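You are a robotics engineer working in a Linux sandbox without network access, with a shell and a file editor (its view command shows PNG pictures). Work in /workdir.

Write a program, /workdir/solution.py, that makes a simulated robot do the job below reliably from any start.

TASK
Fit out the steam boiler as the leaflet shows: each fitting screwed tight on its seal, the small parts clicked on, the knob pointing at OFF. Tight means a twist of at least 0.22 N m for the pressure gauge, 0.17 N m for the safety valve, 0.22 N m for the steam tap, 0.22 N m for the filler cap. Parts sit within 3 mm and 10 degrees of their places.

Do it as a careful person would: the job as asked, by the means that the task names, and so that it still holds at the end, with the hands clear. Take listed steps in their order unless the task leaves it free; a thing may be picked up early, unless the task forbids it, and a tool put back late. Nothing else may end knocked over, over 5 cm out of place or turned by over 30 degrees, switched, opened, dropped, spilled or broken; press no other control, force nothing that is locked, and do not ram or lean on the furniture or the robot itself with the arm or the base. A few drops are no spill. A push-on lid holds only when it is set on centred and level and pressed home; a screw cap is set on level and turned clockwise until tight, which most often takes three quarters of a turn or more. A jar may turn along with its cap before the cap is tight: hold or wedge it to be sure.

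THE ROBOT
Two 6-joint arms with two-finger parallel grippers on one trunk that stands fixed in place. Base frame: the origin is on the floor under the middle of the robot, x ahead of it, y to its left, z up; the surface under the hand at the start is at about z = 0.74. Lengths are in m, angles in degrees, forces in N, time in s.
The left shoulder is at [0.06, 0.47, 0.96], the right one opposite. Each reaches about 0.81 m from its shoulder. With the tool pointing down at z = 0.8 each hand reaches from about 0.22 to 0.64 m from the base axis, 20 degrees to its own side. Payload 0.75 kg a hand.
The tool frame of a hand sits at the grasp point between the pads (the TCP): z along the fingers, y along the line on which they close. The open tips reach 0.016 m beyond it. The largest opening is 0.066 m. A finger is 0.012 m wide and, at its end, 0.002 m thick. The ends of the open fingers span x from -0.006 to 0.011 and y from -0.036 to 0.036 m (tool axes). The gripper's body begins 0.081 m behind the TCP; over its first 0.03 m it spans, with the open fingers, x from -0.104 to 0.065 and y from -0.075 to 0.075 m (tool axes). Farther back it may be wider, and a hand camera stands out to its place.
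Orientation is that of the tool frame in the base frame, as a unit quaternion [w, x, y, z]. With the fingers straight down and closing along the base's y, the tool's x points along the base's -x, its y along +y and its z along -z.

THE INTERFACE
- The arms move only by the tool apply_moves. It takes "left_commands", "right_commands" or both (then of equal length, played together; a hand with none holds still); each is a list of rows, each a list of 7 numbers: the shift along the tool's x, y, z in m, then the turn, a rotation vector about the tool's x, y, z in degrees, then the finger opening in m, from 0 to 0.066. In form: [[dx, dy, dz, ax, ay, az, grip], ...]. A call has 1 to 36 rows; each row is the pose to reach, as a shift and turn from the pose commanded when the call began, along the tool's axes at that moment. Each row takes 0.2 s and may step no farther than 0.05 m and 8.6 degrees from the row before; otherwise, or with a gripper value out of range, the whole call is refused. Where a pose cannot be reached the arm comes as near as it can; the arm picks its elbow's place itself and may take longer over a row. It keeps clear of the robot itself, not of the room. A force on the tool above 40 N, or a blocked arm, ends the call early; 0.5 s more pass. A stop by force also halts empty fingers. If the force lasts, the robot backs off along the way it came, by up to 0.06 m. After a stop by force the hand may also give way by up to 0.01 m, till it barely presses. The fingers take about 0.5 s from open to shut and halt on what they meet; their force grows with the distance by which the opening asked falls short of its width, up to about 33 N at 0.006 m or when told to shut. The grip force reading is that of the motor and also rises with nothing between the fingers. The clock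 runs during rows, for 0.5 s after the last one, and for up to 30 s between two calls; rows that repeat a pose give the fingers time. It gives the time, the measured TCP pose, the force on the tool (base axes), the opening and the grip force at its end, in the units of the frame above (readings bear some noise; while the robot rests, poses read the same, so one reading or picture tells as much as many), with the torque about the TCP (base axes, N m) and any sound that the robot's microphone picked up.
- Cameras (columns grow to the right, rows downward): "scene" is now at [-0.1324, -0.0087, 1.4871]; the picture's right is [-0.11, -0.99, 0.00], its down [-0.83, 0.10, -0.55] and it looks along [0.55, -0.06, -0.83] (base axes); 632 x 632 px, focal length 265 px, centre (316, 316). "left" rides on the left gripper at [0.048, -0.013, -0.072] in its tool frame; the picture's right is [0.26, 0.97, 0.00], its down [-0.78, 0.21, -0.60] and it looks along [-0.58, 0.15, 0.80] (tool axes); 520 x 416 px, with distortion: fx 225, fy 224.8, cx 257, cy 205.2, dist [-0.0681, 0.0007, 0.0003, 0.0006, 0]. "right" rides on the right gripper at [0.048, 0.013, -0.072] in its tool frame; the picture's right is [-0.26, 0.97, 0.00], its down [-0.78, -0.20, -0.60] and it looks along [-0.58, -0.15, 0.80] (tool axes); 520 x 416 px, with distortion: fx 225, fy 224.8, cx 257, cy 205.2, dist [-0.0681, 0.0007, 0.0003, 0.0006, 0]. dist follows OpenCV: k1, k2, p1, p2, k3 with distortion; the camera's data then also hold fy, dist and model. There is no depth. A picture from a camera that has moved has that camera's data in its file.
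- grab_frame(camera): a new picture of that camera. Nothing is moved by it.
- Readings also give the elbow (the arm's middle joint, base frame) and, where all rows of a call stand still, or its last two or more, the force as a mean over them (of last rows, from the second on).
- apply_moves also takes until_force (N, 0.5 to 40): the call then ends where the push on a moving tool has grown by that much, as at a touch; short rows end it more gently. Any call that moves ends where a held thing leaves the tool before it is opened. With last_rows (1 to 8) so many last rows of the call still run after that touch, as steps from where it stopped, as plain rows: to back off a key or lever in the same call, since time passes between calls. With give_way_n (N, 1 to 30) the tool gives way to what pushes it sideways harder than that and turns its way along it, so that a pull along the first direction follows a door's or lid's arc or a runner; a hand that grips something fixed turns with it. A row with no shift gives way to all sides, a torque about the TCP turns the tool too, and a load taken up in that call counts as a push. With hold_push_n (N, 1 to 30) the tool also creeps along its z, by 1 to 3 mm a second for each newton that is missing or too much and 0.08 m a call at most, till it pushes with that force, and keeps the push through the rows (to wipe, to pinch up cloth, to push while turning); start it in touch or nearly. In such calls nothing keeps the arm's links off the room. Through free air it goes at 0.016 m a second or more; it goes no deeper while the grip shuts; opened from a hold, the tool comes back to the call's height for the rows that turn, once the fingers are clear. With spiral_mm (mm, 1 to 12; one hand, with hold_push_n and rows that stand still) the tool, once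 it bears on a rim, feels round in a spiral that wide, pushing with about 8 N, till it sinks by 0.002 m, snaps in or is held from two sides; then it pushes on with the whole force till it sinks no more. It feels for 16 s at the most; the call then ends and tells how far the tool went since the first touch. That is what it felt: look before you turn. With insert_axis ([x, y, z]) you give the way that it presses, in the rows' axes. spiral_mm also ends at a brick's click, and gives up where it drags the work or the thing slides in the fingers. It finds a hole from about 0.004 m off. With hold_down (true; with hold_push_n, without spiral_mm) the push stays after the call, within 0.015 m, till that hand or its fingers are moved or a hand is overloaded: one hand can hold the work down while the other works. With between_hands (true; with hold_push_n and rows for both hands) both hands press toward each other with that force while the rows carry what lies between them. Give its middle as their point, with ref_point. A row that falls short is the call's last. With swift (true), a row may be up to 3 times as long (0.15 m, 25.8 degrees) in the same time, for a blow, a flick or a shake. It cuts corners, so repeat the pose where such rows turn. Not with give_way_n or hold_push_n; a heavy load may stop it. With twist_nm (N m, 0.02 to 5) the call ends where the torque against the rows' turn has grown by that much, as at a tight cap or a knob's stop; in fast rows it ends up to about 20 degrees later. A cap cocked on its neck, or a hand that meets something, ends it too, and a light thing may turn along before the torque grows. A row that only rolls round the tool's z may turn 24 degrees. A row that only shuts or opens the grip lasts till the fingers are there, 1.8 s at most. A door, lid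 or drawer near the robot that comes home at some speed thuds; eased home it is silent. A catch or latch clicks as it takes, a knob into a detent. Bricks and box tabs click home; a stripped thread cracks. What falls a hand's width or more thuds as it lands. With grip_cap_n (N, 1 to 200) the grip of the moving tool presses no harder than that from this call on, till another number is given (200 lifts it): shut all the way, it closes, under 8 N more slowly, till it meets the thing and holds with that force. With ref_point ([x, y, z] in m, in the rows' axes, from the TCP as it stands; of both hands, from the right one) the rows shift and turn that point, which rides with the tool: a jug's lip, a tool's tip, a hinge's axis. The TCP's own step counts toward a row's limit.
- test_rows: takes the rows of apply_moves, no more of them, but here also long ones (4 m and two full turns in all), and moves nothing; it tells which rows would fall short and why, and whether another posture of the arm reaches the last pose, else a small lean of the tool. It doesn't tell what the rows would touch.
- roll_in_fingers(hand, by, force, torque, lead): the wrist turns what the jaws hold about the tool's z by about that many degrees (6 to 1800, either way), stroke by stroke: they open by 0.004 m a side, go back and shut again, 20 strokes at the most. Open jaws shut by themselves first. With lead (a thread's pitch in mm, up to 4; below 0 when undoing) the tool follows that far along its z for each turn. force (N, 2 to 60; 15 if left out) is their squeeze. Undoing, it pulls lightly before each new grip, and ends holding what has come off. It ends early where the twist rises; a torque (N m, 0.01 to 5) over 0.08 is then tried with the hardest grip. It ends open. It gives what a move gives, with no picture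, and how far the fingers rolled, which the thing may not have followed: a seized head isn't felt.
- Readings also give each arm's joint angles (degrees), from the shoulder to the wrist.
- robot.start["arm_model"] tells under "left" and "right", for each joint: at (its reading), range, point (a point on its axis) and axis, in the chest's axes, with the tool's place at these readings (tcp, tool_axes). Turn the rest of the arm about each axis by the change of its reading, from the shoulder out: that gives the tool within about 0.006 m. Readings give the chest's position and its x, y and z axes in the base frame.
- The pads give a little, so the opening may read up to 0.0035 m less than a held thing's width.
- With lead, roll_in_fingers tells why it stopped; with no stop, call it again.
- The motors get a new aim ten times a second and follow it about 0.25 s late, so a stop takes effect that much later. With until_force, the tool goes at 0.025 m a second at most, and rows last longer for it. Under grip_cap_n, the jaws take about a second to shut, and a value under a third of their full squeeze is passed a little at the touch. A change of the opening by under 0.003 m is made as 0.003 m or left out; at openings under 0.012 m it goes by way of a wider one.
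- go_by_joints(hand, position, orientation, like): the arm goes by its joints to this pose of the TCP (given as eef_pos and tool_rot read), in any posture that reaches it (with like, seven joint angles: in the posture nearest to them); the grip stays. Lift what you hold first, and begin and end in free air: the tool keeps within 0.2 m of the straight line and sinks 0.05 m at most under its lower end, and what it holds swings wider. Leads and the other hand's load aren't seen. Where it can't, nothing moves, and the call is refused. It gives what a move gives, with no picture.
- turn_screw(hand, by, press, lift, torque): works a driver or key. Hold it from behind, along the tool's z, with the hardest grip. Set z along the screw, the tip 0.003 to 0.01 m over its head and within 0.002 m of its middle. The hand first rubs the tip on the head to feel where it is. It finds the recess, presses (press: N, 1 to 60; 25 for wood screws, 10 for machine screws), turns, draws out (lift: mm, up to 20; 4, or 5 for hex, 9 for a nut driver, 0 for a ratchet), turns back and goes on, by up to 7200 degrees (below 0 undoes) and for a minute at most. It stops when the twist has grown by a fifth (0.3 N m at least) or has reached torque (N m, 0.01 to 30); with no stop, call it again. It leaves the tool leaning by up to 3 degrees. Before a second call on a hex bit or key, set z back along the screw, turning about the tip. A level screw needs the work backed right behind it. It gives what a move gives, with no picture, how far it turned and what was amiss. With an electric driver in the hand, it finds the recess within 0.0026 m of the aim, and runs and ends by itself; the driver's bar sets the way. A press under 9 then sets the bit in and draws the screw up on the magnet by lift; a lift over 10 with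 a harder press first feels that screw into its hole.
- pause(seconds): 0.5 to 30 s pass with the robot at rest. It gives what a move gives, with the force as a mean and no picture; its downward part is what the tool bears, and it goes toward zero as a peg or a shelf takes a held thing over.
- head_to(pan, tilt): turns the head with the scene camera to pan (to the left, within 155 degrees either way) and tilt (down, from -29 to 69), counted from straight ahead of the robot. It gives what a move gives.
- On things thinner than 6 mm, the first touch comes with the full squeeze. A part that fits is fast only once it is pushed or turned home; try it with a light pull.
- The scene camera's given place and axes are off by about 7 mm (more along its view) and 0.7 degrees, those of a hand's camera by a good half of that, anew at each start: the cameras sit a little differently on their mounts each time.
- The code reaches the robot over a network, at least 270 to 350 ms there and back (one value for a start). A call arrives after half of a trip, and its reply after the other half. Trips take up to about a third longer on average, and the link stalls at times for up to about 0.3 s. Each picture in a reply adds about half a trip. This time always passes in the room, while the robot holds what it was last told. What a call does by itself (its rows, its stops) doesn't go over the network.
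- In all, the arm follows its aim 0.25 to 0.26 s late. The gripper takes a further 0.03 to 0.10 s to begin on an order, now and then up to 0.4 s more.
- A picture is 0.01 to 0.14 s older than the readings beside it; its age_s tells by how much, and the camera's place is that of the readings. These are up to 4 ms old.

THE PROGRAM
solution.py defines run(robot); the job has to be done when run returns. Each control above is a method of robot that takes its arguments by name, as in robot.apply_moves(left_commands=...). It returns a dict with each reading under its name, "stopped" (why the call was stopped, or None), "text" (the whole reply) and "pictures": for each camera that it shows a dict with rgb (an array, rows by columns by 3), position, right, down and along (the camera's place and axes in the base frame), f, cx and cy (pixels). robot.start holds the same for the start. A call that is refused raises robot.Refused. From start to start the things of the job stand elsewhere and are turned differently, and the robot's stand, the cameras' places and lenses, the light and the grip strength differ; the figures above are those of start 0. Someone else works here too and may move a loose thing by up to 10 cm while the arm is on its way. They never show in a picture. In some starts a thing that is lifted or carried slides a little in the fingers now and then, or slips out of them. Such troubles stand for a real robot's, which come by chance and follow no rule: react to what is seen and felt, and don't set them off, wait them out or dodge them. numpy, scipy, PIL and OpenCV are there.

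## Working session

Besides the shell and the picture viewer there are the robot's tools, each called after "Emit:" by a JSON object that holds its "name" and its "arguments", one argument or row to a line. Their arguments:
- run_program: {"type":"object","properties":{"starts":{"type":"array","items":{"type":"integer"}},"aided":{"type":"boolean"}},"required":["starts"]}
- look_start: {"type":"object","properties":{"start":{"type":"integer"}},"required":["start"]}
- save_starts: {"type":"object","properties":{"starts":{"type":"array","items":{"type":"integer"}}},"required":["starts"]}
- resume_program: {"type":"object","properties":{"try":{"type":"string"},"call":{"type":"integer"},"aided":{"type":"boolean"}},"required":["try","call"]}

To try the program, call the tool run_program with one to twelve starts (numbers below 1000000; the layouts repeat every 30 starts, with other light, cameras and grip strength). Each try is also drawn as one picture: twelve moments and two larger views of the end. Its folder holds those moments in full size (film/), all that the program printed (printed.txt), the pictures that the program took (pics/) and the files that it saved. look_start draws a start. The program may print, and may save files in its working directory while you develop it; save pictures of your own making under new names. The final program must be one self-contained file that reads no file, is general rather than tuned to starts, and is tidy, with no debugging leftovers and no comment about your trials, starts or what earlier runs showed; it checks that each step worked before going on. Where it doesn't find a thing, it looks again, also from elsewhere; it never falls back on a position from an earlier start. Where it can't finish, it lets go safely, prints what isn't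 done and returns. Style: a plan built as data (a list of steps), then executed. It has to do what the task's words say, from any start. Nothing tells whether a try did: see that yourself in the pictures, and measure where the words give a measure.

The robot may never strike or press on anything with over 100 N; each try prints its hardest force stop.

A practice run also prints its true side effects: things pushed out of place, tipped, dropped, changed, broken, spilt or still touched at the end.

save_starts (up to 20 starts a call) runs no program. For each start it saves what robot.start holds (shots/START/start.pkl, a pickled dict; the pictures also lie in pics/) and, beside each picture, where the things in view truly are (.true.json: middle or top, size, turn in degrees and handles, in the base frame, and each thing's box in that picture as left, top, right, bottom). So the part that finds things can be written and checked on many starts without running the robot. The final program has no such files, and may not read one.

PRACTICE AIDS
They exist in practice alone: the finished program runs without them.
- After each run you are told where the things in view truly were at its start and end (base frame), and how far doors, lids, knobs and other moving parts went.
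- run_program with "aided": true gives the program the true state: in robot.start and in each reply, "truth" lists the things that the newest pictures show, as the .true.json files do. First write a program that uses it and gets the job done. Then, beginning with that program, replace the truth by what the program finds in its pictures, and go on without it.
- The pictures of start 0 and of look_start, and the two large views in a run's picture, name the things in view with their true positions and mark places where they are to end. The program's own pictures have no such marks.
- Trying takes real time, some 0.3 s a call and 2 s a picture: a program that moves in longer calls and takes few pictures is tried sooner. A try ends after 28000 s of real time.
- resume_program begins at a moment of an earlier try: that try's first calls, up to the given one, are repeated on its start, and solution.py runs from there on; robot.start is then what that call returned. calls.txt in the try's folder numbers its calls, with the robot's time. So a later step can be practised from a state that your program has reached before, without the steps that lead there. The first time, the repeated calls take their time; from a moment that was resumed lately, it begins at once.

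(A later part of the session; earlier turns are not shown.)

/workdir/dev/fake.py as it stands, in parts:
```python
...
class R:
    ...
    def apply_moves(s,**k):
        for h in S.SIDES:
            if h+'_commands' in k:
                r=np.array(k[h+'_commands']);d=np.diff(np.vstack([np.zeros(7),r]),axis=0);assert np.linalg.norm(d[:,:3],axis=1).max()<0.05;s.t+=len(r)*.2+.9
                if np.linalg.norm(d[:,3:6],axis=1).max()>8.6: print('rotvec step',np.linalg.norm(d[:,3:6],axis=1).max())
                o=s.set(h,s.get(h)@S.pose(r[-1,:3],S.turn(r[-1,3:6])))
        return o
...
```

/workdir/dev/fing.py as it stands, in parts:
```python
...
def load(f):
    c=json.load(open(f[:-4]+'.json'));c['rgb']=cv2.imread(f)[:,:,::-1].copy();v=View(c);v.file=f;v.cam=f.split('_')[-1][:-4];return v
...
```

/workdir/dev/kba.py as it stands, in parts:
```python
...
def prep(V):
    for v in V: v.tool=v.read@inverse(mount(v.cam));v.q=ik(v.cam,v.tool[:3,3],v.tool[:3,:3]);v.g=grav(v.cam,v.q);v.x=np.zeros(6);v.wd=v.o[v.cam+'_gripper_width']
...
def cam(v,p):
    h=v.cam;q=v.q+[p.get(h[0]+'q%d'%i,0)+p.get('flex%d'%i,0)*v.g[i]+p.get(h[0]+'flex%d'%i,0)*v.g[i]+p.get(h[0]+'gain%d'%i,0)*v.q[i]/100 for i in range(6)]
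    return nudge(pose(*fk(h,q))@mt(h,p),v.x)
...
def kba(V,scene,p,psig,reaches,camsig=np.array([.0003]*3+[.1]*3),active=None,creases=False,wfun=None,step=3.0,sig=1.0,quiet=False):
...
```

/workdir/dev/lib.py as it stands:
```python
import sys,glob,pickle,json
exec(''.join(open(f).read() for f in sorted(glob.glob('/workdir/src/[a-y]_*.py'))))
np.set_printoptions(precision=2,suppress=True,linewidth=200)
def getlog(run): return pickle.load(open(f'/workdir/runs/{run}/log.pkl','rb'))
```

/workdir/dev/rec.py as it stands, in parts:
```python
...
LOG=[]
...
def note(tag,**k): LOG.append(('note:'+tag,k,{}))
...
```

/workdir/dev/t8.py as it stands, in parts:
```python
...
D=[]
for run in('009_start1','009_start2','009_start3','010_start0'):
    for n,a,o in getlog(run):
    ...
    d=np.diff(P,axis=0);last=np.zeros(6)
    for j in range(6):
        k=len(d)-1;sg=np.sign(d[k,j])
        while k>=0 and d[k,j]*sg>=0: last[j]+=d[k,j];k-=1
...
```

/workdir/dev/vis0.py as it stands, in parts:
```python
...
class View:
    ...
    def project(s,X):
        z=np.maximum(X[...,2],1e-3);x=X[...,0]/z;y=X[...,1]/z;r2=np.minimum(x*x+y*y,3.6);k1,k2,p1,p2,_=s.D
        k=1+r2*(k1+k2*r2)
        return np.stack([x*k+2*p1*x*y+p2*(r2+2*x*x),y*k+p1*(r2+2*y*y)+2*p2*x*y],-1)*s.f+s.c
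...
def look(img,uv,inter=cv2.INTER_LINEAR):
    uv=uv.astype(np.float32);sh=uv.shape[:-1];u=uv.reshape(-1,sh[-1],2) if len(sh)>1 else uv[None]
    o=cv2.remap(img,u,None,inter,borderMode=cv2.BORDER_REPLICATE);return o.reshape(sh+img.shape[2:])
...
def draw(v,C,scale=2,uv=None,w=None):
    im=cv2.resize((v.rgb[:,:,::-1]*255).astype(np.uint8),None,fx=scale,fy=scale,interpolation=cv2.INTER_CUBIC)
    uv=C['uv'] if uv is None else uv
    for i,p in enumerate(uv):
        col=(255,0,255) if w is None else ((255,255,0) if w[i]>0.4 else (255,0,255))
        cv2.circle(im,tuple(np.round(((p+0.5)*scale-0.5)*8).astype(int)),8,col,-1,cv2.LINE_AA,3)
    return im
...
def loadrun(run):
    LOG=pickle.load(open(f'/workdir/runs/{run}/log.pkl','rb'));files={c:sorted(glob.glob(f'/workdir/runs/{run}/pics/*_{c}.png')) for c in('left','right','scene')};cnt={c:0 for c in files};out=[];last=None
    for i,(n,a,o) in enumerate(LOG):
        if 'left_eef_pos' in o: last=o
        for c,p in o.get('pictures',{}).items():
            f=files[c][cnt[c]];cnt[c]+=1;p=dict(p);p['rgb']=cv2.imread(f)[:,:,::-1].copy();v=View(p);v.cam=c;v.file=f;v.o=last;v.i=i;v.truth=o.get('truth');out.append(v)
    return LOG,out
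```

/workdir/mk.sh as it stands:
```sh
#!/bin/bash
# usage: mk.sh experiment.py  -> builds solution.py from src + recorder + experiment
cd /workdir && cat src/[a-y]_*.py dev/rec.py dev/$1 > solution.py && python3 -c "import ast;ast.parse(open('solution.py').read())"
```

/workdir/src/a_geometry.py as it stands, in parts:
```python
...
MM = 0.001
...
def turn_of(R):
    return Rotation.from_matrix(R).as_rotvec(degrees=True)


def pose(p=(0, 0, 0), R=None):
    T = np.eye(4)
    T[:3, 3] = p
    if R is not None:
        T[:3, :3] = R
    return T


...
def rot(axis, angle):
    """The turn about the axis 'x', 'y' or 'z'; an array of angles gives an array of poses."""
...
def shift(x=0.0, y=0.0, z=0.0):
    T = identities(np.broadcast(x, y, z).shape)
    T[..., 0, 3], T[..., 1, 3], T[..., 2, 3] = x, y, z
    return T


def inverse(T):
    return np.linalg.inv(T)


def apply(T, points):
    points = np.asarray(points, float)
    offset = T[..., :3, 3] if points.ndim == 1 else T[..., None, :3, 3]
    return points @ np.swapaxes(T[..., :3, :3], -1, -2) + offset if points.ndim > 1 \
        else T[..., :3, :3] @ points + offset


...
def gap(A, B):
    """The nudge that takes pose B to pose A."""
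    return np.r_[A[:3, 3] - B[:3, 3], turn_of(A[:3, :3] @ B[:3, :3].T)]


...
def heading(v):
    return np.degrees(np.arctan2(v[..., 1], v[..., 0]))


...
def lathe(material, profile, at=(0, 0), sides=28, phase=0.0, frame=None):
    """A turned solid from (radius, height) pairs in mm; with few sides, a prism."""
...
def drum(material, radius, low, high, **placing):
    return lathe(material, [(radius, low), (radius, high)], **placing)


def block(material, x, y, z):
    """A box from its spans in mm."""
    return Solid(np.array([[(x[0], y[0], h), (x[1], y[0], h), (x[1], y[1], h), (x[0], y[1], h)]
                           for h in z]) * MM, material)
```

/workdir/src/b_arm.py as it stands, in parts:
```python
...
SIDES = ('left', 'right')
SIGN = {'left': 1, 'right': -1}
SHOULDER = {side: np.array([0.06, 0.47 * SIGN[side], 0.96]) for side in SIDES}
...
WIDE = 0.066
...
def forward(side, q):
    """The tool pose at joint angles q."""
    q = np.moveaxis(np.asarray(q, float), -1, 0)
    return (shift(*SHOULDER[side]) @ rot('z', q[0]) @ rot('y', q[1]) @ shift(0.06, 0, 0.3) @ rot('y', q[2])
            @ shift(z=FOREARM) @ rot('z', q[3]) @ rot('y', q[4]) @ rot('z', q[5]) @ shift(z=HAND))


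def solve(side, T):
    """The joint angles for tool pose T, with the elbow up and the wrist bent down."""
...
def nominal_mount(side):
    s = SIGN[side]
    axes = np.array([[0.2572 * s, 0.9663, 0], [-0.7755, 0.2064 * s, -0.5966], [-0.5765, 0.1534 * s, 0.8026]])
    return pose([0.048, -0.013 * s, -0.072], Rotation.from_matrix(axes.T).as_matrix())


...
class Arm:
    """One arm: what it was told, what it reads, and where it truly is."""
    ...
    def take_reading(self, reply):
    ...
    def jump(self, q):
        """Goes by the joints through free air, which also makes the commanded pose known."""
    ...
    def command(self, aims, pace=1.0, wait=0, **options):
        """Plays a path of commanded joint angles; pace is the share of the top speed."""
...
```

```bash
cd /workdir/dev && python3 - <<'E'
s=open('t8.py').read();exec(s[:s.index('for j in range(6):\n    k=np.abs(Ls')])
n=0
for i,a in enumerate(D):
    if a['run']=='010_start0' and len(a['aims'])>3 and i+2<len(D) and 12<(n:=n+1)<25:
        b,c=D[i+1],D[i+2];q=a['read']+(b['aim']-a['aim'])
        print('q',np.round(q),'dir',np.sign(a['aims'][-1]-a['aims'][-2]).astype(int))
        for x in(a,b,c):
            e=gap(forward('right',x['read']),forward('right',q));print('   err',x['read']-q,'lead',x['aim']-x['read'],'tcp',np.round(e[:3]*1000,1))
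E
```

```text
98
q [ -12.   27.  105.   -7.   37. -153.] dir [ 0  1  1 -1 -1  1]
   err [ 0.1  -0.33  0.31  0.21 -0.18 -0.05] lead [-0.1  -0.17 -0.01 -0.21 -0.12  0.05] tcp [-0.4  1.4  1.2]
   err [-0.    0.04  0.37  0.17 -0.61 -0.09] lead [-0.09 -0.22 -0.38 -0.38  0.49  0.14] tcp [-0.5  0.7 -1.7]
   err [ 0.07  0.1   0.32 -0.59  0.04  0.27] lead [-0.16 -0.31 -0.71  0.21  0.45 -0.12] tcp [-2.6 -0.1 -2.2]
q [-11. -22. 112.  -3.  89.  -1.] dir [0 0 0 0 0 0]
   err [ 0.05  0.99  0.   -0.18 -0.34 -0.3 ] lead [-0.05 -1.49  0.3   0.18  0.04  0.3 ] tcp [ 2.8 -0.9 -4.3]
   err [-0.15 -0.28  0.21  0.37 -0.14  0.04] lead [ 0.1  -1.21  0.09 -0.18  0.18  0.25] tcp [-0.6  0.8  0. ]
   err [-0.08 -0.35  0.3   0.03 -0.19  0.01] lead [ 0.18 -0.85 -0.22 -0.21  0.37  0.24] tcp [-1.  -0.  -0.1]
q [ -1.   1. 147.  23.  30.  90.] dir [0 0 0 0 0 0]
   err [ 0.4  -0.42  0.05 -0.27  0.07 -0.27] lead [-0.4  -0.08  0.25  0.27 -0.37  0.27] tcp [0.  1.3 1.5]
   err [ 0.04 -0.07  0.32  0.13 -0.56  0.21] lead [-0.44 -0.01 -0.07  0.14  0.19  0.05] tcp [-0.5 -0.3 -0.6]
   err [-0.36  0.09  0.36  0.3   0.16 -0.19] lead [-0.08 -0.1  -0.43 -0.16  0.03  0.24] tcp [-3.2 -0.8 -1.3]
q [ 40.  37. 108. -26.  85. 146.] dir [ 0  1 -1 -1 -1  1]
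   err [-0.28 -0.87  0.93  0.29 -0.08 -0.38] lead [ 0.28  0.37 -0.63 -0.29 -0.22  0.38] tcp [-2.9 -2.9  2.9]
   err [ 0.07  0.44 -0.08 -0.03 -0.02  0.04] lead [ 0.21 -0.07 -0.55 -0.25 -0.2   0.34] tcp [-0.5 -0.1 -2. ]
   err [ 0.05  0.36 -0.01 -0.02 -0.14  0.12] lead [ 0.16 -0.42 -0.54 -0.24 -0.06  0.21] tcp [-0.5 -0.1 -2. ]
q [ 11.  32. 105.   3.  84. 150.] dir [ 0  1  1 -1 -1 -1]
   err [ 0.03 -0.83  0.26 -0.09  0.33 -0.06] lead [-0.03  0.33  0.04  0.09 -0.63  0.06] tcp [-0.4 -0.2  4.5]
   err [ 0.02  0.28  0.28 -0.02 -0.41 -0.08] lead [-0.05  0.05 -0.24  0.11 -0.22  0.14] tcp [-1.4 -0.2 -2.7]
   err [ 0.02  0.29  0.28 -0.02 -0.42 -0.08] lead [-0.07 -0.24 -0.51  0.12  0.2   0.22] tcp [-1.4 -0.2 -2.8]
q [ -36.   24.  146.   70.   58. -135.] dir [ 0  1  1  1 -1 -1]
   err [ 0.28 -0.64 -0.18 -0.13  0.07  0.45] lead [-0.28  0.14  0.48  0.13 -0.37 -0.45] tcp [ 2.  -0.4  2.3]
   err [ 0.06  0.2  -0.03  0.07 -0.38 -0.07] lead [-0.34 -0.06  0.51  0.07  0.02 -0.38] tcp [-0.2 -0.4 -1.7]
   err [-0.02  0.31 -0.04 -0.01 -0.31 -0.13] lead [-0.31 -0.36  0.55  0.08  0.33 -0.25] tcp [-0.6 -0.4 -1.9]
q [ -14.   40.  107.   30.   85. -156.] dir [ 0  1 -1  1 -1 -1]
   err [-0.18 -0.5   0.96  0.1  -0.07  0.16] lead [ 0.18  0.   -0.66 -0.1  -0.23 -0.16] tcp [-3.9  0.4  1.8]
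   err [ 0.06 -0.03  0.13  0.07 -0.4   0.  ] lead [ 0.12  0.04 -0.79 -0.17  0.18 -0.16] tcp [ 0.3  0.4 -0.9]
   err [ 0.14  0.18 -0.23 -0.19 -0.27  0.01] lead [-0.01 -0.14 -0.56  0.02  0.45 -0.17] tcp [ 1.  -0.2 -1.6]
q [   9.   46.   90.   41.   86. -159.] dir [ 0  1 -1  1 -1 -1]
   err [-0.16 -0.4   1.24 -0.55 -0.24  0.19] lead [ 0.16 -0.1  -0.94  0.55 -0.06 -0.19] tcp [-5.5 -3.4 -1.2]
   err [-0.11  0.1   0.11  0.15 -0.49 -0.34] lead [ 0.27 -0.2  -1.05  0.41  0.43  0.15] tcp [ 0.9 -0.2 -1.8]
   err [ 0.11  0.11 -0.03  0.12 -0.38 -0.19] lead [ 0.16 -0.32 -1.02  0.29  0.82  0.34] tcp [ 0.6  1.1 -1.4]
q [  29.   42.   84.    8.   84. -166.] dir [ 0  1  1  1 -1 -1]
   err [-0.13 -0.44  0.57  0.17 -0.03  0.34] lead [ 0.13 -0.06 -0.27 -0.17 -0.27 -0.34] tcp [-1.6 -1.3  1.6]
   err [-0.12  0.4   0.09  0.01 -0.1  -0.22] lead [ 0.26 -0.46 -0.37 -0.18 -0.17 -0.12] tcp [-0.8 -1.4 -3.1]
   err [ 0.1   0.39  0.06 -0.23 -0.2  -0.15] lead [ 0.15 -0.85 -0.42  0.04  0.02  0.02] tcp [-0.8 -0.6 -3.2]
q [ 39.  27. 110.  -7.  46. -83.] dir [ 0  1  1 -1 -1  1]
   err [ 0.01 -0.46 -0.    0.04  0.53  0.04] lead [-0.01 -0.04  0.3  -0.04 -0.83 -0.04] tcp [-0.3 -0.2  3.2]
   err [ 0.    0.39  0.07  0.02 -0.26 -0.05] lead [-0.02 -0.42  0.23 -0.06 -0.57  0.  ] tcp [-0.7 -0.4 -2.9]
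   err [ 0.    0.39  0.07  0.02 -0.26 -0.05] lead [-0.02 -0.81  0.16 -0.08 -0.31  0.05] tcp [-0.7 -0.4 -2.9]
q [  23.   19.  139.  124.   21. -145.] dir [ 0  1  1  1  1 -1]
   err [ 0.17 -0.42  0.14 -0.18 -0.72  0.34] lead [-0.17 -0.08  0.16  0.18  0.42 -0.34] tcp [-0.6 -1.1  0.9]
   err [ 0.04  0.06  0.14 -0.38 -0.2   0.27] lead [-0.21 -0.14  0.02  0.55  0.62 -0.6 ] tcp [-1.7 -0.8 -1.4]
   err [ 0.13  0.2   0.18  0.75  0.26 -0.7 ] lead [-0.35 -0.34 -0.16 -0.2   0.36  0.1 ] tcp [-1.4  0.5 -1.2]
q [ 59.  24. 135. -85.  44. 163.] dir [0 0 0 0 0 0]
   err [-0.06 -0.32  0.26  0.69 -0.64 -0.36] lead [ 0.06 -0.18  0.04 -0.69  0.34  0.36] tcp [-2.2 -0.9 -0.8]
   err [-0.09 -0.03  0.27 -0.64 -0.06  0.48] lead [ 0.14 -0.15 -0.23 -0.06  0.4  -0.12] tcp [ 0.1 -0.8 -0.1]
   err [ 0.09  0.01  0.21 -0.47  0.13  0.32] lead [ 0.05 -0.16 -0.44  0.41  0.27 -0.44] tcp [-0.3 -0.4  0.1]
```

```bash
cd /workdir/dev && python3 - <<'E'
from lib import *
L=getlog('010_start0');n=0;R=[]
for i,(nm,a,o) in enumerate(L):
    if 'left_eef_pos' in o: last=o
    for c,p in o.get('pictures',{}).items():
        if c=='scene' or i==0: continue
        T=pose(p['position'],Rotation.from_matrix(np.array([p['right'],p['down'],p['along']]).T).as_matrix())@inverse(nominal_mount(c))
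        w,x,y,z=last[c+'_tool_rot'];T2=pose(last[c+'_eef_pos'],Rotation.from_quat([x,y,z,w]).as_matrix())
        j=np.delete(last[c+'_joint angles'],2)*[-SIGN[c],1,1,-SIGN[c],1,-SIGN[c]]
        d=inverse(T2)@T;R.append(np.r_[d[:3,3]*1000,turn_of(d[:3,:3]),solve(c,T2)-j,c=='left'])
R=np.array(R)
for k in(0,1): print(R[R[:,-1]==k].mean(0),R[R[:,-1]==k].std(0))
print(last['right_tool_rot'],last['right_eef_pos'])
E
```

```text
[-0.66 -0.36 -0.06 -0.03 -0.02 -0.14 -0.   -0.11  0.13  0.01  0.02  0.02  0.  ] [0.21 0.18 0.14 0.07 0.08 0.07 0.03 0.06 0.08 0.11 0.08 0.11 0.  ]
[-0.22 -0.26  0.29 -0.01 -0.02  0.03  0.03 -0.13  0.15 -0.02  0.01 -0.03  1.  ] [0.28 0.12 0.09 0.09 0.04 0.07 0.03 0.04 0.07 0.06 0.1  0.08 0.  ]
[0.001, -0.134, 0.991, 0.01] [0.3005, -0.4185, 1.0615]
```

```bash
cd /workdir && cat > dev/e5.py <<'E'
def down(side,p,tilt,az,roll):
    return pose(p)@rot('z',heading(np.array(p)-SHOULDER[side])+az)@rot('y',180-tilt)@rot('z',roll)
def main(robot):
    A={s:Arm(robot,s) for s in SIDES}
    for s in SIDES: A[s].jump(solve(s,down(s,[0.30,0.42*SIGN[s],1.06],0,0,0)))
    a=A['right'];q0=solve('right',down('right',[0.48,-0.12,0.97],25,0,0));a.command([q0])
    def rows(tag,dq,n,wait,**k):
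        aims=np.vstack([np.linspace(a.aim,a.aim+dq,n+1)[1:]]+[a.aim+dq]*wait);st=inverse(forward('right',a.aim))@forward('right',aims)
        r0=a.read.copy();o=robot.apply_moves(right_commands=np.c_[st[:,:3,3],turn_of(st[:,:3,:3]),[WIDE]*len(st)].tolist(),**k);a.take_reading(o);a.aim=a.aim+dq
        note('x',tag_=tag,aim=a.aim.copy(),read=a.read.copy(),dq=dq,t=o['time'])
    u=np.array([1,-1,1,1,1,1.])
    for tag,step,n,wait,k in (('zero',0,1,1,{}),('0.03',.03,1,0,{}),('0.1',.1,1,0,{}),('0.1w',.1,1,3,{}),('0.3',.3,1,0,{}),('0.3n5',.3,5,0,{}),('0.3w',.3,1,4,{}),('0.3uf',.3,1,0,{'until_force':30}),('0.3tw',.3,1,0,{'twist_nm':4}),('1',1.,1,0,{}),('1n8',1.,8,2,{})):
        a.command([q0-u*8]);a.command([q0-u*4],pace=.3)
        for i in range(10): rows(tag,u*step,n,wait,**k)
    for j in range(6):
        a.command([q0-u*4]);a.command([q0],pace=.3)
        for i in range(8): rows('only%d'%j,u*0.3*np.eye(6)[j],1,0)
E
./mk.sh e5.py
```

```text
(no output)
```

Emit:
{"name": "run_program", "arguments": {
  "starts": [0]
}}

```text
start 0: the program ran to its end; ended at 274 s after 195 calls; force stops 0; side effects: none; picture: runs/011_start0/film.png
truly, at the start (base frame, m): blue seal middle [0.454, 0.379, 0.764], turned -118.0 degrees; red seal middle [0.421, 0.317, 0.764], turned -118.0 degrees; green seal middle [0.52, 0.344, 0.764], turned -118.0 degrees; black seal middle [0.487, 0.282, 0.764], turned -118.0 degrees; strainer middle [0.291, 0.23, 0.759], turned 105.0 degrees; pressure gauge middle [0.568, -0.437, 0.762], turned 49.0 degrees; safety valve middle [0.642, -0.297, 0.753], turned 118.0 degrees; steam tap middle [0.306, -0.402, 0.751], turned 27.0 degrees; filler cap middle [0.57, -0.311, 0.773], turned 96.0 degrees; red handwheel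 middle [0.374, -0.261, 0.748], turned -95.0 degrees; green lamp lens middle [0.317, -0.006, 0.748], turned -40.0 degrees; heat knob middle [0.69, -0.181, 0.75], turned -176.0 degrees; blue outlet stopper middle [0.388, -0.465, 0.75], turned -123.0 degrees; stopper stand middle [0.305, -0.205, 0.75], turned -90.0 degrees; seal board middle [0.473, 0.329, 0.754], turned -118.0 degrees
truly, at the end (base frame, m): blue seal middle [0.454, 0.379, 0.764], turned -118.0 degrees; red seal middle [0.421, 0.317, 0.764], turned -118.0 degrees; green seal middle [0.52, 0.344, 0.764], turned -118.0 degrees; black seal middle [0.487, 0.282, 0.764], turned -118.0 degrees; strainer middle [0.291, 0.23, 0.759], turned 105.0 degrees; pressure gauge middle [0.568, -0.437, 0.762], turned 49.0 degrees; safety valve middle [0.642, -0.297, 0.753], turned 118.0 degrees; steam tap middle [0.306, -0.402, 0.751], turned 27.0 degrees; filler cap middle [0.57, -0.311, 0.773], turned 96.0 degrees; red handwheel middle [0.374, -0.261, 0.748], turned -95.0 degrees; green lamp lens middle [0.317, -0.006, 0.748], turned -40.0 degrees; heat knob middle [0.69, -0.181, 0.75], turned -176.0 degrees; blue outlet stopper middle [0.388, -0.465, 0.75], turned -123.0 degrees; fitting board middle [0.5, -0.305, 0.75], turned -90.0 degrees; stopper stand middle [0.305, -0.205, 0.75], turned -90.0 degrees; seal board middle [0.473, 0.329, 0.754], turned -118.0 degrees
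```

```bash
cd /workdir/dev && python3 - <<'E'
from lib import *
import collections
D=collections.defaultdict(list)
for n,a,o in getlog('011_start0'):
    if n=='note:x': D[a['tag_']].append(a)
for t,L in D.items():
    e=np.array([a['read']-a['aim'] for a in L]);c=np.array([gap(forward('right',a['read']),forward('right',a['aim'])) for a in L])*[1e3,1e3,1e3,1,1,1]
    print(t.ljust(6),'mean',e.mean(0),'sd',e.std(0),'cart sd',c.std(0),'dt',round((L[-1]['t']-L[0]['t'])/(len(L)-1),2))
for t in('0.03','only0'):
    print(t);print(np.array([a['read']-D[t][0]['read'] for a in D[t]]))
E
```

```text
zero   mean [-0.04  2.72 -0.09 -0.32 -0.1   0.18] sd [0. 0. 0. 0. 0. 0.] cart sd [0. 0. 0. 0. 0. 0.] dt 1.28
0.03   mean [-0.    2.75 -0.1  -0.29  0.14  0.17] sd [0.03 0.14 0.23 0.07 0.08 0.09] cart sd [0.49 0.75 0.28 0.1  0.06 0.07] dt 1.08
0.1    mean [-0.09  2.54  0.19 -0.02 -0.21 -0.05] sd [0.04 0.08 0.13 0.08 0.13 0.06] cart sd [0.41 0.34 0.61 0.09 0.11 0.07] dt 1.06
0.1w   mean [-0.05  2.65  0.03 -0.15  0.03  0.04] sd [0.06 0.06 0.09 0.14 0.18 0.08] cart sd [0.44 0.38 0.52 0.19 0.12 0.08] dt 1.68
0.3    mean [-0.06  2.62  0.   -0.23  0.06 -0.05] sd [0.08 0.11 0.21 0.21 0.21 0.25] cart sd [0.47 0.44 1.01 0.09 0.2  0.15] dt 1.08
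0.3n5  mean [-0.07  2.63 -0.   -0.1  -0.07 -0.03] sd [0.05 0.08 0.16 0.18 0.24 0.25] cart sd [0.67 0.34 0.84 0.18 0.16 0.17] dt 1.87
0.3w   mean [-0.07  2.57  0.13 -0.11 -0.1  -0.05] sd [0.08 0.12 0.21 0.24 0.31 0.26] cart sd [0.76 0.44 0.89 0.21 0.25 0.13] dt 1.88
0.3uf  mean [-0.12  2.64 -0.14 -0.15  0.14 -0.15] sd [0.06 0.11 0.16 0.13 0.29 0.19] cart sd [0.69 0.43 0.91 0.18 0.12 0.12] dt 1.08
0.3tw  mean [-0.03  2.79 -0.43 -0.15  0.26 -0.08] sd [0.04 0.09 0.1  0.14 0.14 0.12] cart sd [0.39 0.26 0.73 0.06 0.19 0.08] dt 1.07
1      mean [-0.06  2.76 -0.56 -0.21  0.17 -0.02] sd [0.11 0.17 0.24 0.17 0.22 0.25] cart sd [0.59 0.79 1.83 0.14 0.2  0.13] dt 1.09
1n8    mean [-0.07  2.68 -0.34 -0.14  0.11 -0.13] sd [0.08 0.14 0.15 0.12 0.2  0.19] cart sd [0.59 0.45 1.72 0.11 0.21 0.14] dt 2.88
only0  mean [ 0.01  2.75 -0.42 -0.16  0.38  0.38] sd [0.06 0.09 0.22 0.2  0.1  0.13] cart sd [0.8  0.36 0.51 0.12 0.13 0.08] dt 1.07
only1  mean [-0.01  2.87 -0.31 -0.03  0.49  0.23] sd [0.06 0.09 0.09 0.17 0.17 0.16] cart sd [0.23 0.4  0.96 0.15 0.13 0.07] dt 1.07
only2  mean [ 0.    2.81 -0.66  0.17  0.38 -0.02] sd [0.04 0.09 0.1  0.07 0.1  0.12] cart sd [0.54 0.18 0.65 0.07 0.05 0.07] dt 1.07
only3  mean [ 0.04  2.51 -0.04 -0.15  0.46  0.  ] sd [0.02 0.02 0.05 0.16 0.08 0.14] cart sd [0.3  0.4  0.13 0.12 0.08 0.11] dt 1.07
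only4  mean [ 0.03  2.75 -0.42  0.12  0.42 -0.03] sd [0.02 0.03 0.06 0.08 0.14 0.09] cart sd [0.41 0.3  0.28 0.09 0.12 0.05] dt 1.07
only5  mean [-0.02  2.76 -0.3  -0.12  0.41 -0.14] sd [0.03 0.03 0.04 0.17 0.28 0.2 ] cart sd [0.71 0.4  0.28 0.15 0.24 0.14] dt 1.06
0.03
[[ 0.    0.    0.    0.    0.    0.  ]
 [ 0.01 -0.02  0.03 -0.   -0.01  0.01]
 [ 0.07 -0.1   0.11  0.03  0.11 -0.06]
 [ 0.07 -0.1   0.11  0.03  0.11 -0.06]
 [ 0.04 -0.31  0.5   0.13  0.14 -0.13]
 [ 0.12 -0.28  0.44  0.12  0.18 -0.16]
 [ 0.16 -0.42  0.58  0.02  0.07  0.05]
 [ 0.17 -0.43  0.64  0.05  0.16  0.08]
 [ 0.17 -0.43  0.64  0.05  0.16  0.08]
 [ 0.2  -0.72  1.    0.17  0.03  0.02]]
only0
[[ 0.    0.    0.    0.    0.    0.  ]
 [ 0.21 -0.05  0.13  0.33 -0.21 -0.09]
 [ 0.56 -0.07  0.29  0.26 -0.23  0.08]
 [ 0.72 -0.11  0.39  0.7  -0.3  -0.22]
 [ 1.13 -0.14  0.43  0.61 -0.21 -0.02]
 [ 1.54 -0.19  0.54  0.35 -0.24  0.24]
 [ 1.71 -0.26  0.66  0.49 -0.33 -0.02]
 [ 2.05 -0.25  0.66  0.38 -0.32  0.15]]
```

```bash
cd /workdir/dev && cat > pm.py <<'E'
from kba import *
SP=lambda z:shift(z=z*MM)@rot(y=90)
M={
'steam tap':(dict(R=16,hh=18,r=13,h=47,sr=3,H=57,sz=30,pr=4.3,br=5.5,b0=19,b1=26,er=4,bore=8.5,c=.7),lambda p:[drum('brass',p['R'],0,p['hh'],sides=6,phase=30),lathe('brass',[(p['r'],p['hh']),(p['r'],p['h']-p['c']),(p['r']-p['c'],p['h'])]),lathe('steel',[(p['sr'],p['h']),(p['sr'],p['H']-.7),(p['sr']-.7,p['H'])]),drum('brass',p['pr'],10,p['b0'],frame=SP(p['sz'])),lathe('brass',[(p['br'],p['b0']),(p['er'],p['b1'])],frame=SP(p['sz'])),drum('bore',p['bore'],-.05,0)]),
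'safety valve':(dict(R=14.3,hh=17,nr=10,nh=29,r=12.4,h=54,cr=7,ch=57.5,sr=3,sh=62,br=7,H=66,bore=7),lambda p:[drum('brass',p['R'],0,p['hh'],sides=6,phase=30),drum('brass',p['nr'],p['hh'],p['nh']),lathe('brass',[(p['r'],p['nh']),(p['r'],p['h']),(p['cr'],p['ch'])]),drum('red',p['sr'],p['ch'],p['sh']),drum('red',p['br'],p['sh'],p['H']),drum('bore',p['bore'],-.05,0)]),
'pressure gauge':(dict(R=12.5,hh=22,nr=8.5,nh=28,r=25,H=45,c=1.5,d=23),lambda p:[drum('brass',p['R'],0,p['hh'],sides=6,phase=30),drum('brass',p['nr'],p['hh'],p['nh']),lathe('steel',[(p['r'],p['nh']),(p['r'],p['H']-p['c']),(p['r']-p['c'],p['H'])],sides=40),drum('white',p['d'],p['H'],p['H']+.05,sides=40)]),
'filler cap':(dict(r=24.6,H=46,c=1),lambda p:[lathe('black',[(p['r'],0),(p['r'],p['H']-p['c']),(p['r']-p['c'],p['H'])],sides=40)]),
'red handwheel':(dict(a=16.5,lr=5,R=19.5,H=16),lambda p:[drum('red',p['a']/np.cos(np.pi/6),0,p['H'],sides=6)]+[drum('red',p['lr'],0,p['H'],at=(p['R']-p['lr'])*np.array([np.cos(a),np.sin(a)]),sides=18) for a in np.arange(6)*np.pi/3]),
'heat knob':(dict(r=16.2,H=20,c=.7,x0=1,x1=14.5,w=2.2),lambda p:[lathe('black',[(p['r'],0),(p['r'],p['H']-p['c']),(p['r']-p['c'],p['H'])]),block('white',(p['x0'],p['x1']),(-p['w'],p['w']),(p['H'],p['H']+.1))]),
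'blue outlet stopper':(dict(sr=4.7,sh=16,r=9.8,H=36,c=1,sc=1),lambda p:[lathe('steel',[(p['sr']-p['sc'],0),(p['sr'],p['sc']),(p['sr'],p['sh'])]),lathe('blue',[(p['r'],p['sh']),(p['r'],p['H']-p['c']),(p['r']-p['c'],p['H'])])]),
}
if __name__=='__main__':
    pa=pickle.load(open('p8.pkl','rb'));LOG,V=loadrun('010_start0');V=[v for v in V if v.i>0 and v.cam!='scene' and LOG[v.i+1][0]=='note:part'];prep(V);ims=[];rng=np.random.default_rng(0)
    for n,(p0,f) in M.items():
        W=[v for v in V if LOG[v.i+1][1]['name']==n];t=[x for x in(W[0].truth['things'] if isinstance(W[0].truth,dict) else W[0].truth) if x['name']==n][0];c=np.array(t['centre'])*1000;H=t['size'][2]
        place=lambda p:shift(p['X']*MM,p['Y']*MM,p['Z']*MM)@rot(z=p['yaw'])@rot(y=p['tilt'])@rot(x=p['side'])@rot(z=p['spin'])@shift(z=-H/2)
        best=[];S=f(p0)
        for yaw in(range(0,360,10) if t['tilt']>45 else [0]):
          for spin in(range(0,360,30) if 'tap' in n else range(0,360,10) if 'knob' in n else range(0,60,10)):
            p=dict(X=c[0],Y=c[1],Z=c[2],yaw=yaw,tilt=t['tilt'],side=0,spin=spin);T=place(p);sc=0
            for v in W:
                Tc=inverse(cam(v,pa))@T
                for s in S:
                    if s.material in('brass','red','blue','white'): sc+=look(v.mat(s.material),v.project(apply(Tc,s.centre+(s.corners-s.centre)*0.9))).mean()
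            best.append((sc,p))
        p={**pa,**p0,**max(best,key=lambda a:a[0])[1]};ps={'X':3,'Y':3,'Z':3,'spin':15,'tilt':3};ps['yaw' if t['tilt']>45 else 'side']=8
        sc=lambda p:[(f(p),place(p))];print('==',n,c,t['yaw'],t['tilt'])
        p=kba(W,sc,p,ps,(9,8,7,6),quiet=True)
        p=kba(W,sc,p,{**ps,**{k:(.01 if k=='H' else .3 if k in('c','sc') else 1.5) for k in p0}},(6,5,4,3,3,2.5,2,2),camsig=np.array([.0003]*3+[.1]*3),step=2.0)
        for v in W[:5]:
            if v.C is None: continue
            a,b=v.C['uv'].min(0),v.C['uv'].max(0);m=((a+b)/2*4).astype(int);r=int((b-a).max()*2.3);im=cv2.copyMakeBorder(draw(v,v.C,4,w=(np.abs(v.r)<.6)*v.wt),300,300,300,300,0)
            ims.append(cv2.resize(im[m[1]-r+300:m[1]+r+300,m[0]-r+300:m[0]+r+300][::-1,::-1],(220,220),interpolation=cv2.INTER_AREA))
    while len(ims)%7: ims.append(ims[0]*0)
    cv2.imwrite('m.png',np.vstack([np.hstack(ims[i:i+7]) for i in range(0,len(ims),7)]))
E
time python3 pm.py
```

```text
== steam tap [ 306. -402.  751.] 27.0 95
n 495 med 1.841 inl 0.23 nudge [0.121 0.07  0.072 0.012 0.021 0.029]
n 750 med 0.589 inl 0.54 nudge [0.039 0.028 0.056 0.014 0.012 0.007]
X=304.29(0.3), Y=-400.60(0.4), Z=752.61(0.3), spin=96.15(0.8), tilt=93.94(0.5), yaw=49.97(0.4), R=16.17, hh=18.29(0.6), r=13.51, h=46.69(0.5), sr=2.53, H=57.00, sz=30.05(0.5), pr=4.96(0.3), br=5.50(0.5), b0=19.01(1.4), b1=26.16(0.6), er=6.10(0.4), bore=8.42(0.4), c=0.73(0.3)
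== safety valve [ 642. -297.  753.] 118.0 89
n 567 med 0.622 inl 0.53 nudge [0.2   0.302 0.142 0.059 0.048 0.033]
n 826 med 0.185 inl 0.9 nudge [0.09  0.197 0.088 0.05  0.019 0.015]
X=638.66, Y=-296.69, Z=749.97(0.3), spin=-0.16(1.0), tilt=90.08(0.3), yaw=297.99, R=13.02, hh=18.08(0.3), nr=10.45, nh=30.12, r=12.52, h=53.76, cr=6.34(0.7), ch=57.07(0.3), sr=3.04, sh=61.90, br=6.55, H=66.00, bore=6.80
== pressure gauge [ 568. -437.  762.] 49.0 0
n 749 med 0.826 inl 0.43 nudge [0.251 0.248 0.348 0.079 0.048 0.035]
n 1086 med 0.238 inl 0.81 nudge [0.357 0.171 0.219 0.058 0.077 0.033]
X=565.78, Y=-436.68, Z=760.42, spin=48.52(1.2), tilt=-0.05, side=0.21, R=11.47, hh=22.00(1.5), nr=8.50(1.5), nh=27.52, r=24.75, H=45.00, c=1.57, d=22.21
== filler cap [ 570. -311.  773.] 96.0 0
n 536 med 0.785 inl 0.46 nudge [0.304 0.261 0.213 0.043 0.05  0.057]
n 815 med 0.311 inl 0.73 nudge [0.124 0.078 0.147 0.024 0.032 0.025]
X=567.62, Y=-310.76, Z=770.40, spin=-4.16(2.2), tilt=0.45, side=0.22(0.3), r=25.34, H=46.00, c=1.10
== red handwheel [ 374. -261.  748.] -95.0 0
n 388 med 0.717 inl 0.48 nudge [0.59  0.3   0.313 0.044 0.083 0.041]
n 597 med 0.315 inl 0.8 nudge [0.113 0.097 0.122 0.025 0.034 0.013]
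X=371.30, Y=-262.01, Z=745.79, spin=25.19(0.3), tilt=0.09(0.3), side=-0.41(0.3), a=17.29, lr=6.40(0.3), R=20.07, H=16.00
== heat knob [ 690. -181.  750.] -176.0 0
n 405 med 0.319 inl 0.88 nudge [0.083 0.236 0.099 0.048 0.035 0.037]
n 610 med 0.253 inl 0.93 nudge [0.052 0.179 0.033 0.04  0.015 0.027]
X=686.83(0.3), Y=-181.33, Z=747.57(0.7), spin=273.69(0.6), tilt=0.65(0.6), side=0.16(0.7), r=16.41, H=20.00, c=0.90, x0=0.80, x1=15.07, w=2.14
== blue outlet stopper [ 388. -465.  750.] -123.0 91
n 354 med 0.382 inl 0.72 nudge [0.077 0.091 0.161 0.022 0.03  0.011]
n 525 med 0.2 inl 0.87 nudge [0.094 0.04  0.165 0.024 0.03  0.015]
X=385.60, Y=-465.50, Z=747.69, spin=5.65(3.7), tilt=91.32(0.3), yaw=319.99(0.3), sr=4.19, sh=16.20, r=9.97, H=36.00, c=1.24, sc=1.08
real	0m4.582s
user	0m4.425s
sys	0m0.334s
```

View /workdir/dev/m.png

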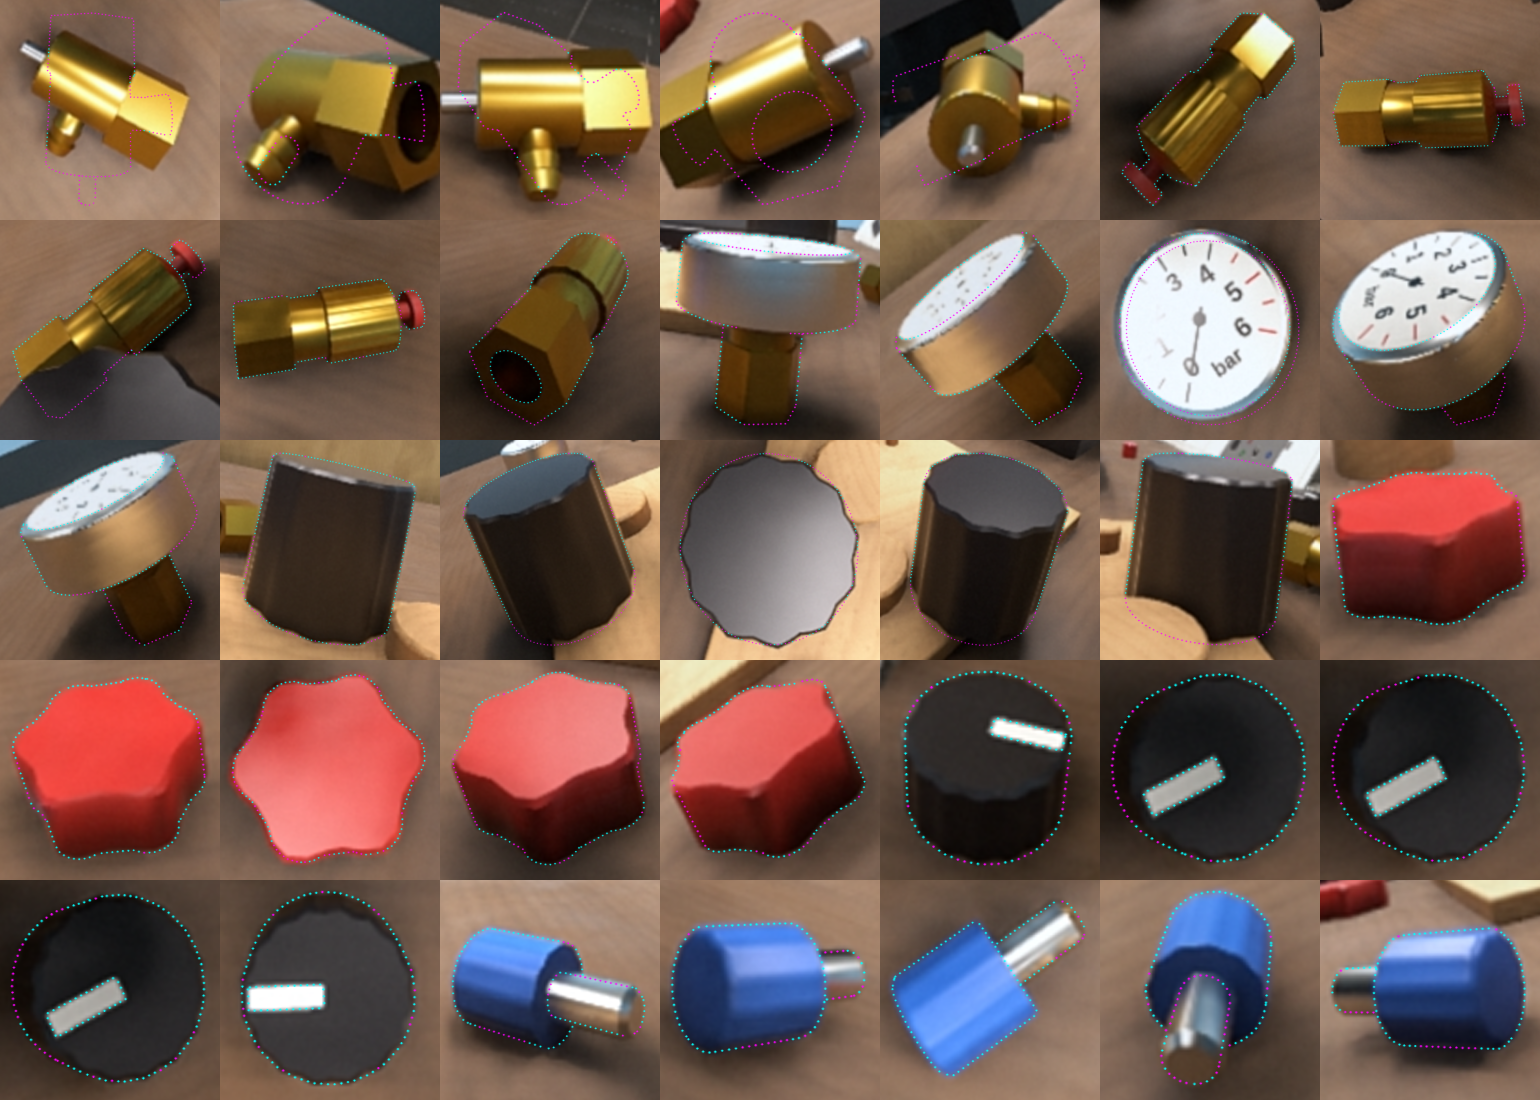

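```bash
cd /workdir/dev && cat > t9.py <<'E'
from fing import *
import collections
names=['strainer','pressure gauge','safety valve','steam tap','filler cap','red handwheel','red lamp lens','green lamp lens','heat knob','blue outlet stopper','black seal','green seal','blue seal','red seal','stopper stand']
tiles=collections.defaultdict(list);tabs=[]
for s in range(32):
    for c in('left','right','scene'):
        v=load(f'/workdir/shots/{s}/pics/000_{c}.png');th=json.load(open(f'/workdir/shots/{s}/pics/000_{c}.true.json'))['things']
        X,Y=np.meshgrid(np.arange(.26,.6,.01),np.arange(-.55,.55,.01));P=apply(inverse(v.T),np.c_[X.ravel(),Y.ravel(),np.full(X.size,.74)]);uv=v.project(P);k=(uv>5).all(1)&(uv<[v.w-5,v.h-5]).all(1)
        col=look(v.rgb,uv[k]);r,g,b=col.T;k=(r>1.1*g)&(g>1.02*b)&(r<1.75*g)&(g<1.5*b)&(r>.18);t=np.median(col[k],0);tabs.append((c=='scene',*t,t[0]/t[1],t[2]/t[1],k.mean()))
        if c=='scene': continue
        for x in th:
            if x['name'] in names and 'box' in x:
                b=x['box'];m=np.array([b[0]+b[2],b[1]+b[3]])//2+40;r=max(b[2]-b[0],b[3]-b[1])//2+3
                if r>38: continue
                im=cv2.copyMakeBorder(v.rgb*np.array([.5,.38,.31])/t,40,40,40,40,0)[m[1]-r:m[1]+r,m[0]-r:m[0]+r]
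                tiles[x['name']].append(cv2.resize(np.clip(im[:,:,::-1]*255,0,255).astype(np.uint8),(64,64),interpolation=cv2.INTER_CUBIC))
tabs=np.array(tabs)
for k in(0,1): print(np.percentile(tabs[tabs[:,0]==k][:,1:],[0,10,50,90,100],axis=0))
cv2.imwrite('m.png',np.vstack([np.hstack((tiles[n]+[np.zeros((64,64,3),np.uint8)]*24)[:24]) for n in names]))
E
python3 t9.py
```

```text
Traceback (most recent call last):
  File "/workdir/dev/t9.py", line 16, in <module>
    tiles[x['name']].append(cv2.resize(np.clip(im[:,:,::-1]*255,0,255).astype(np.uint8),(64,64),interpolation=cv2.INTER_CUBIC))
                            ~~~~~~~~~~^^^^^^^^^^^^^^^^^^^^^^^^^^^^^^^^^^^^^^^^^^^^^^^^^^^^^^^^^^^^^^^^^^^^^^^^^^^^^^^^^^^^^^^^
cv2.error: OpenCV(4.12.0) /io/opencv/modules/imgproc/src/resize.cpp:4208: error: (-215:Assertion failed) !ssize.empty() in function 'resize'
```

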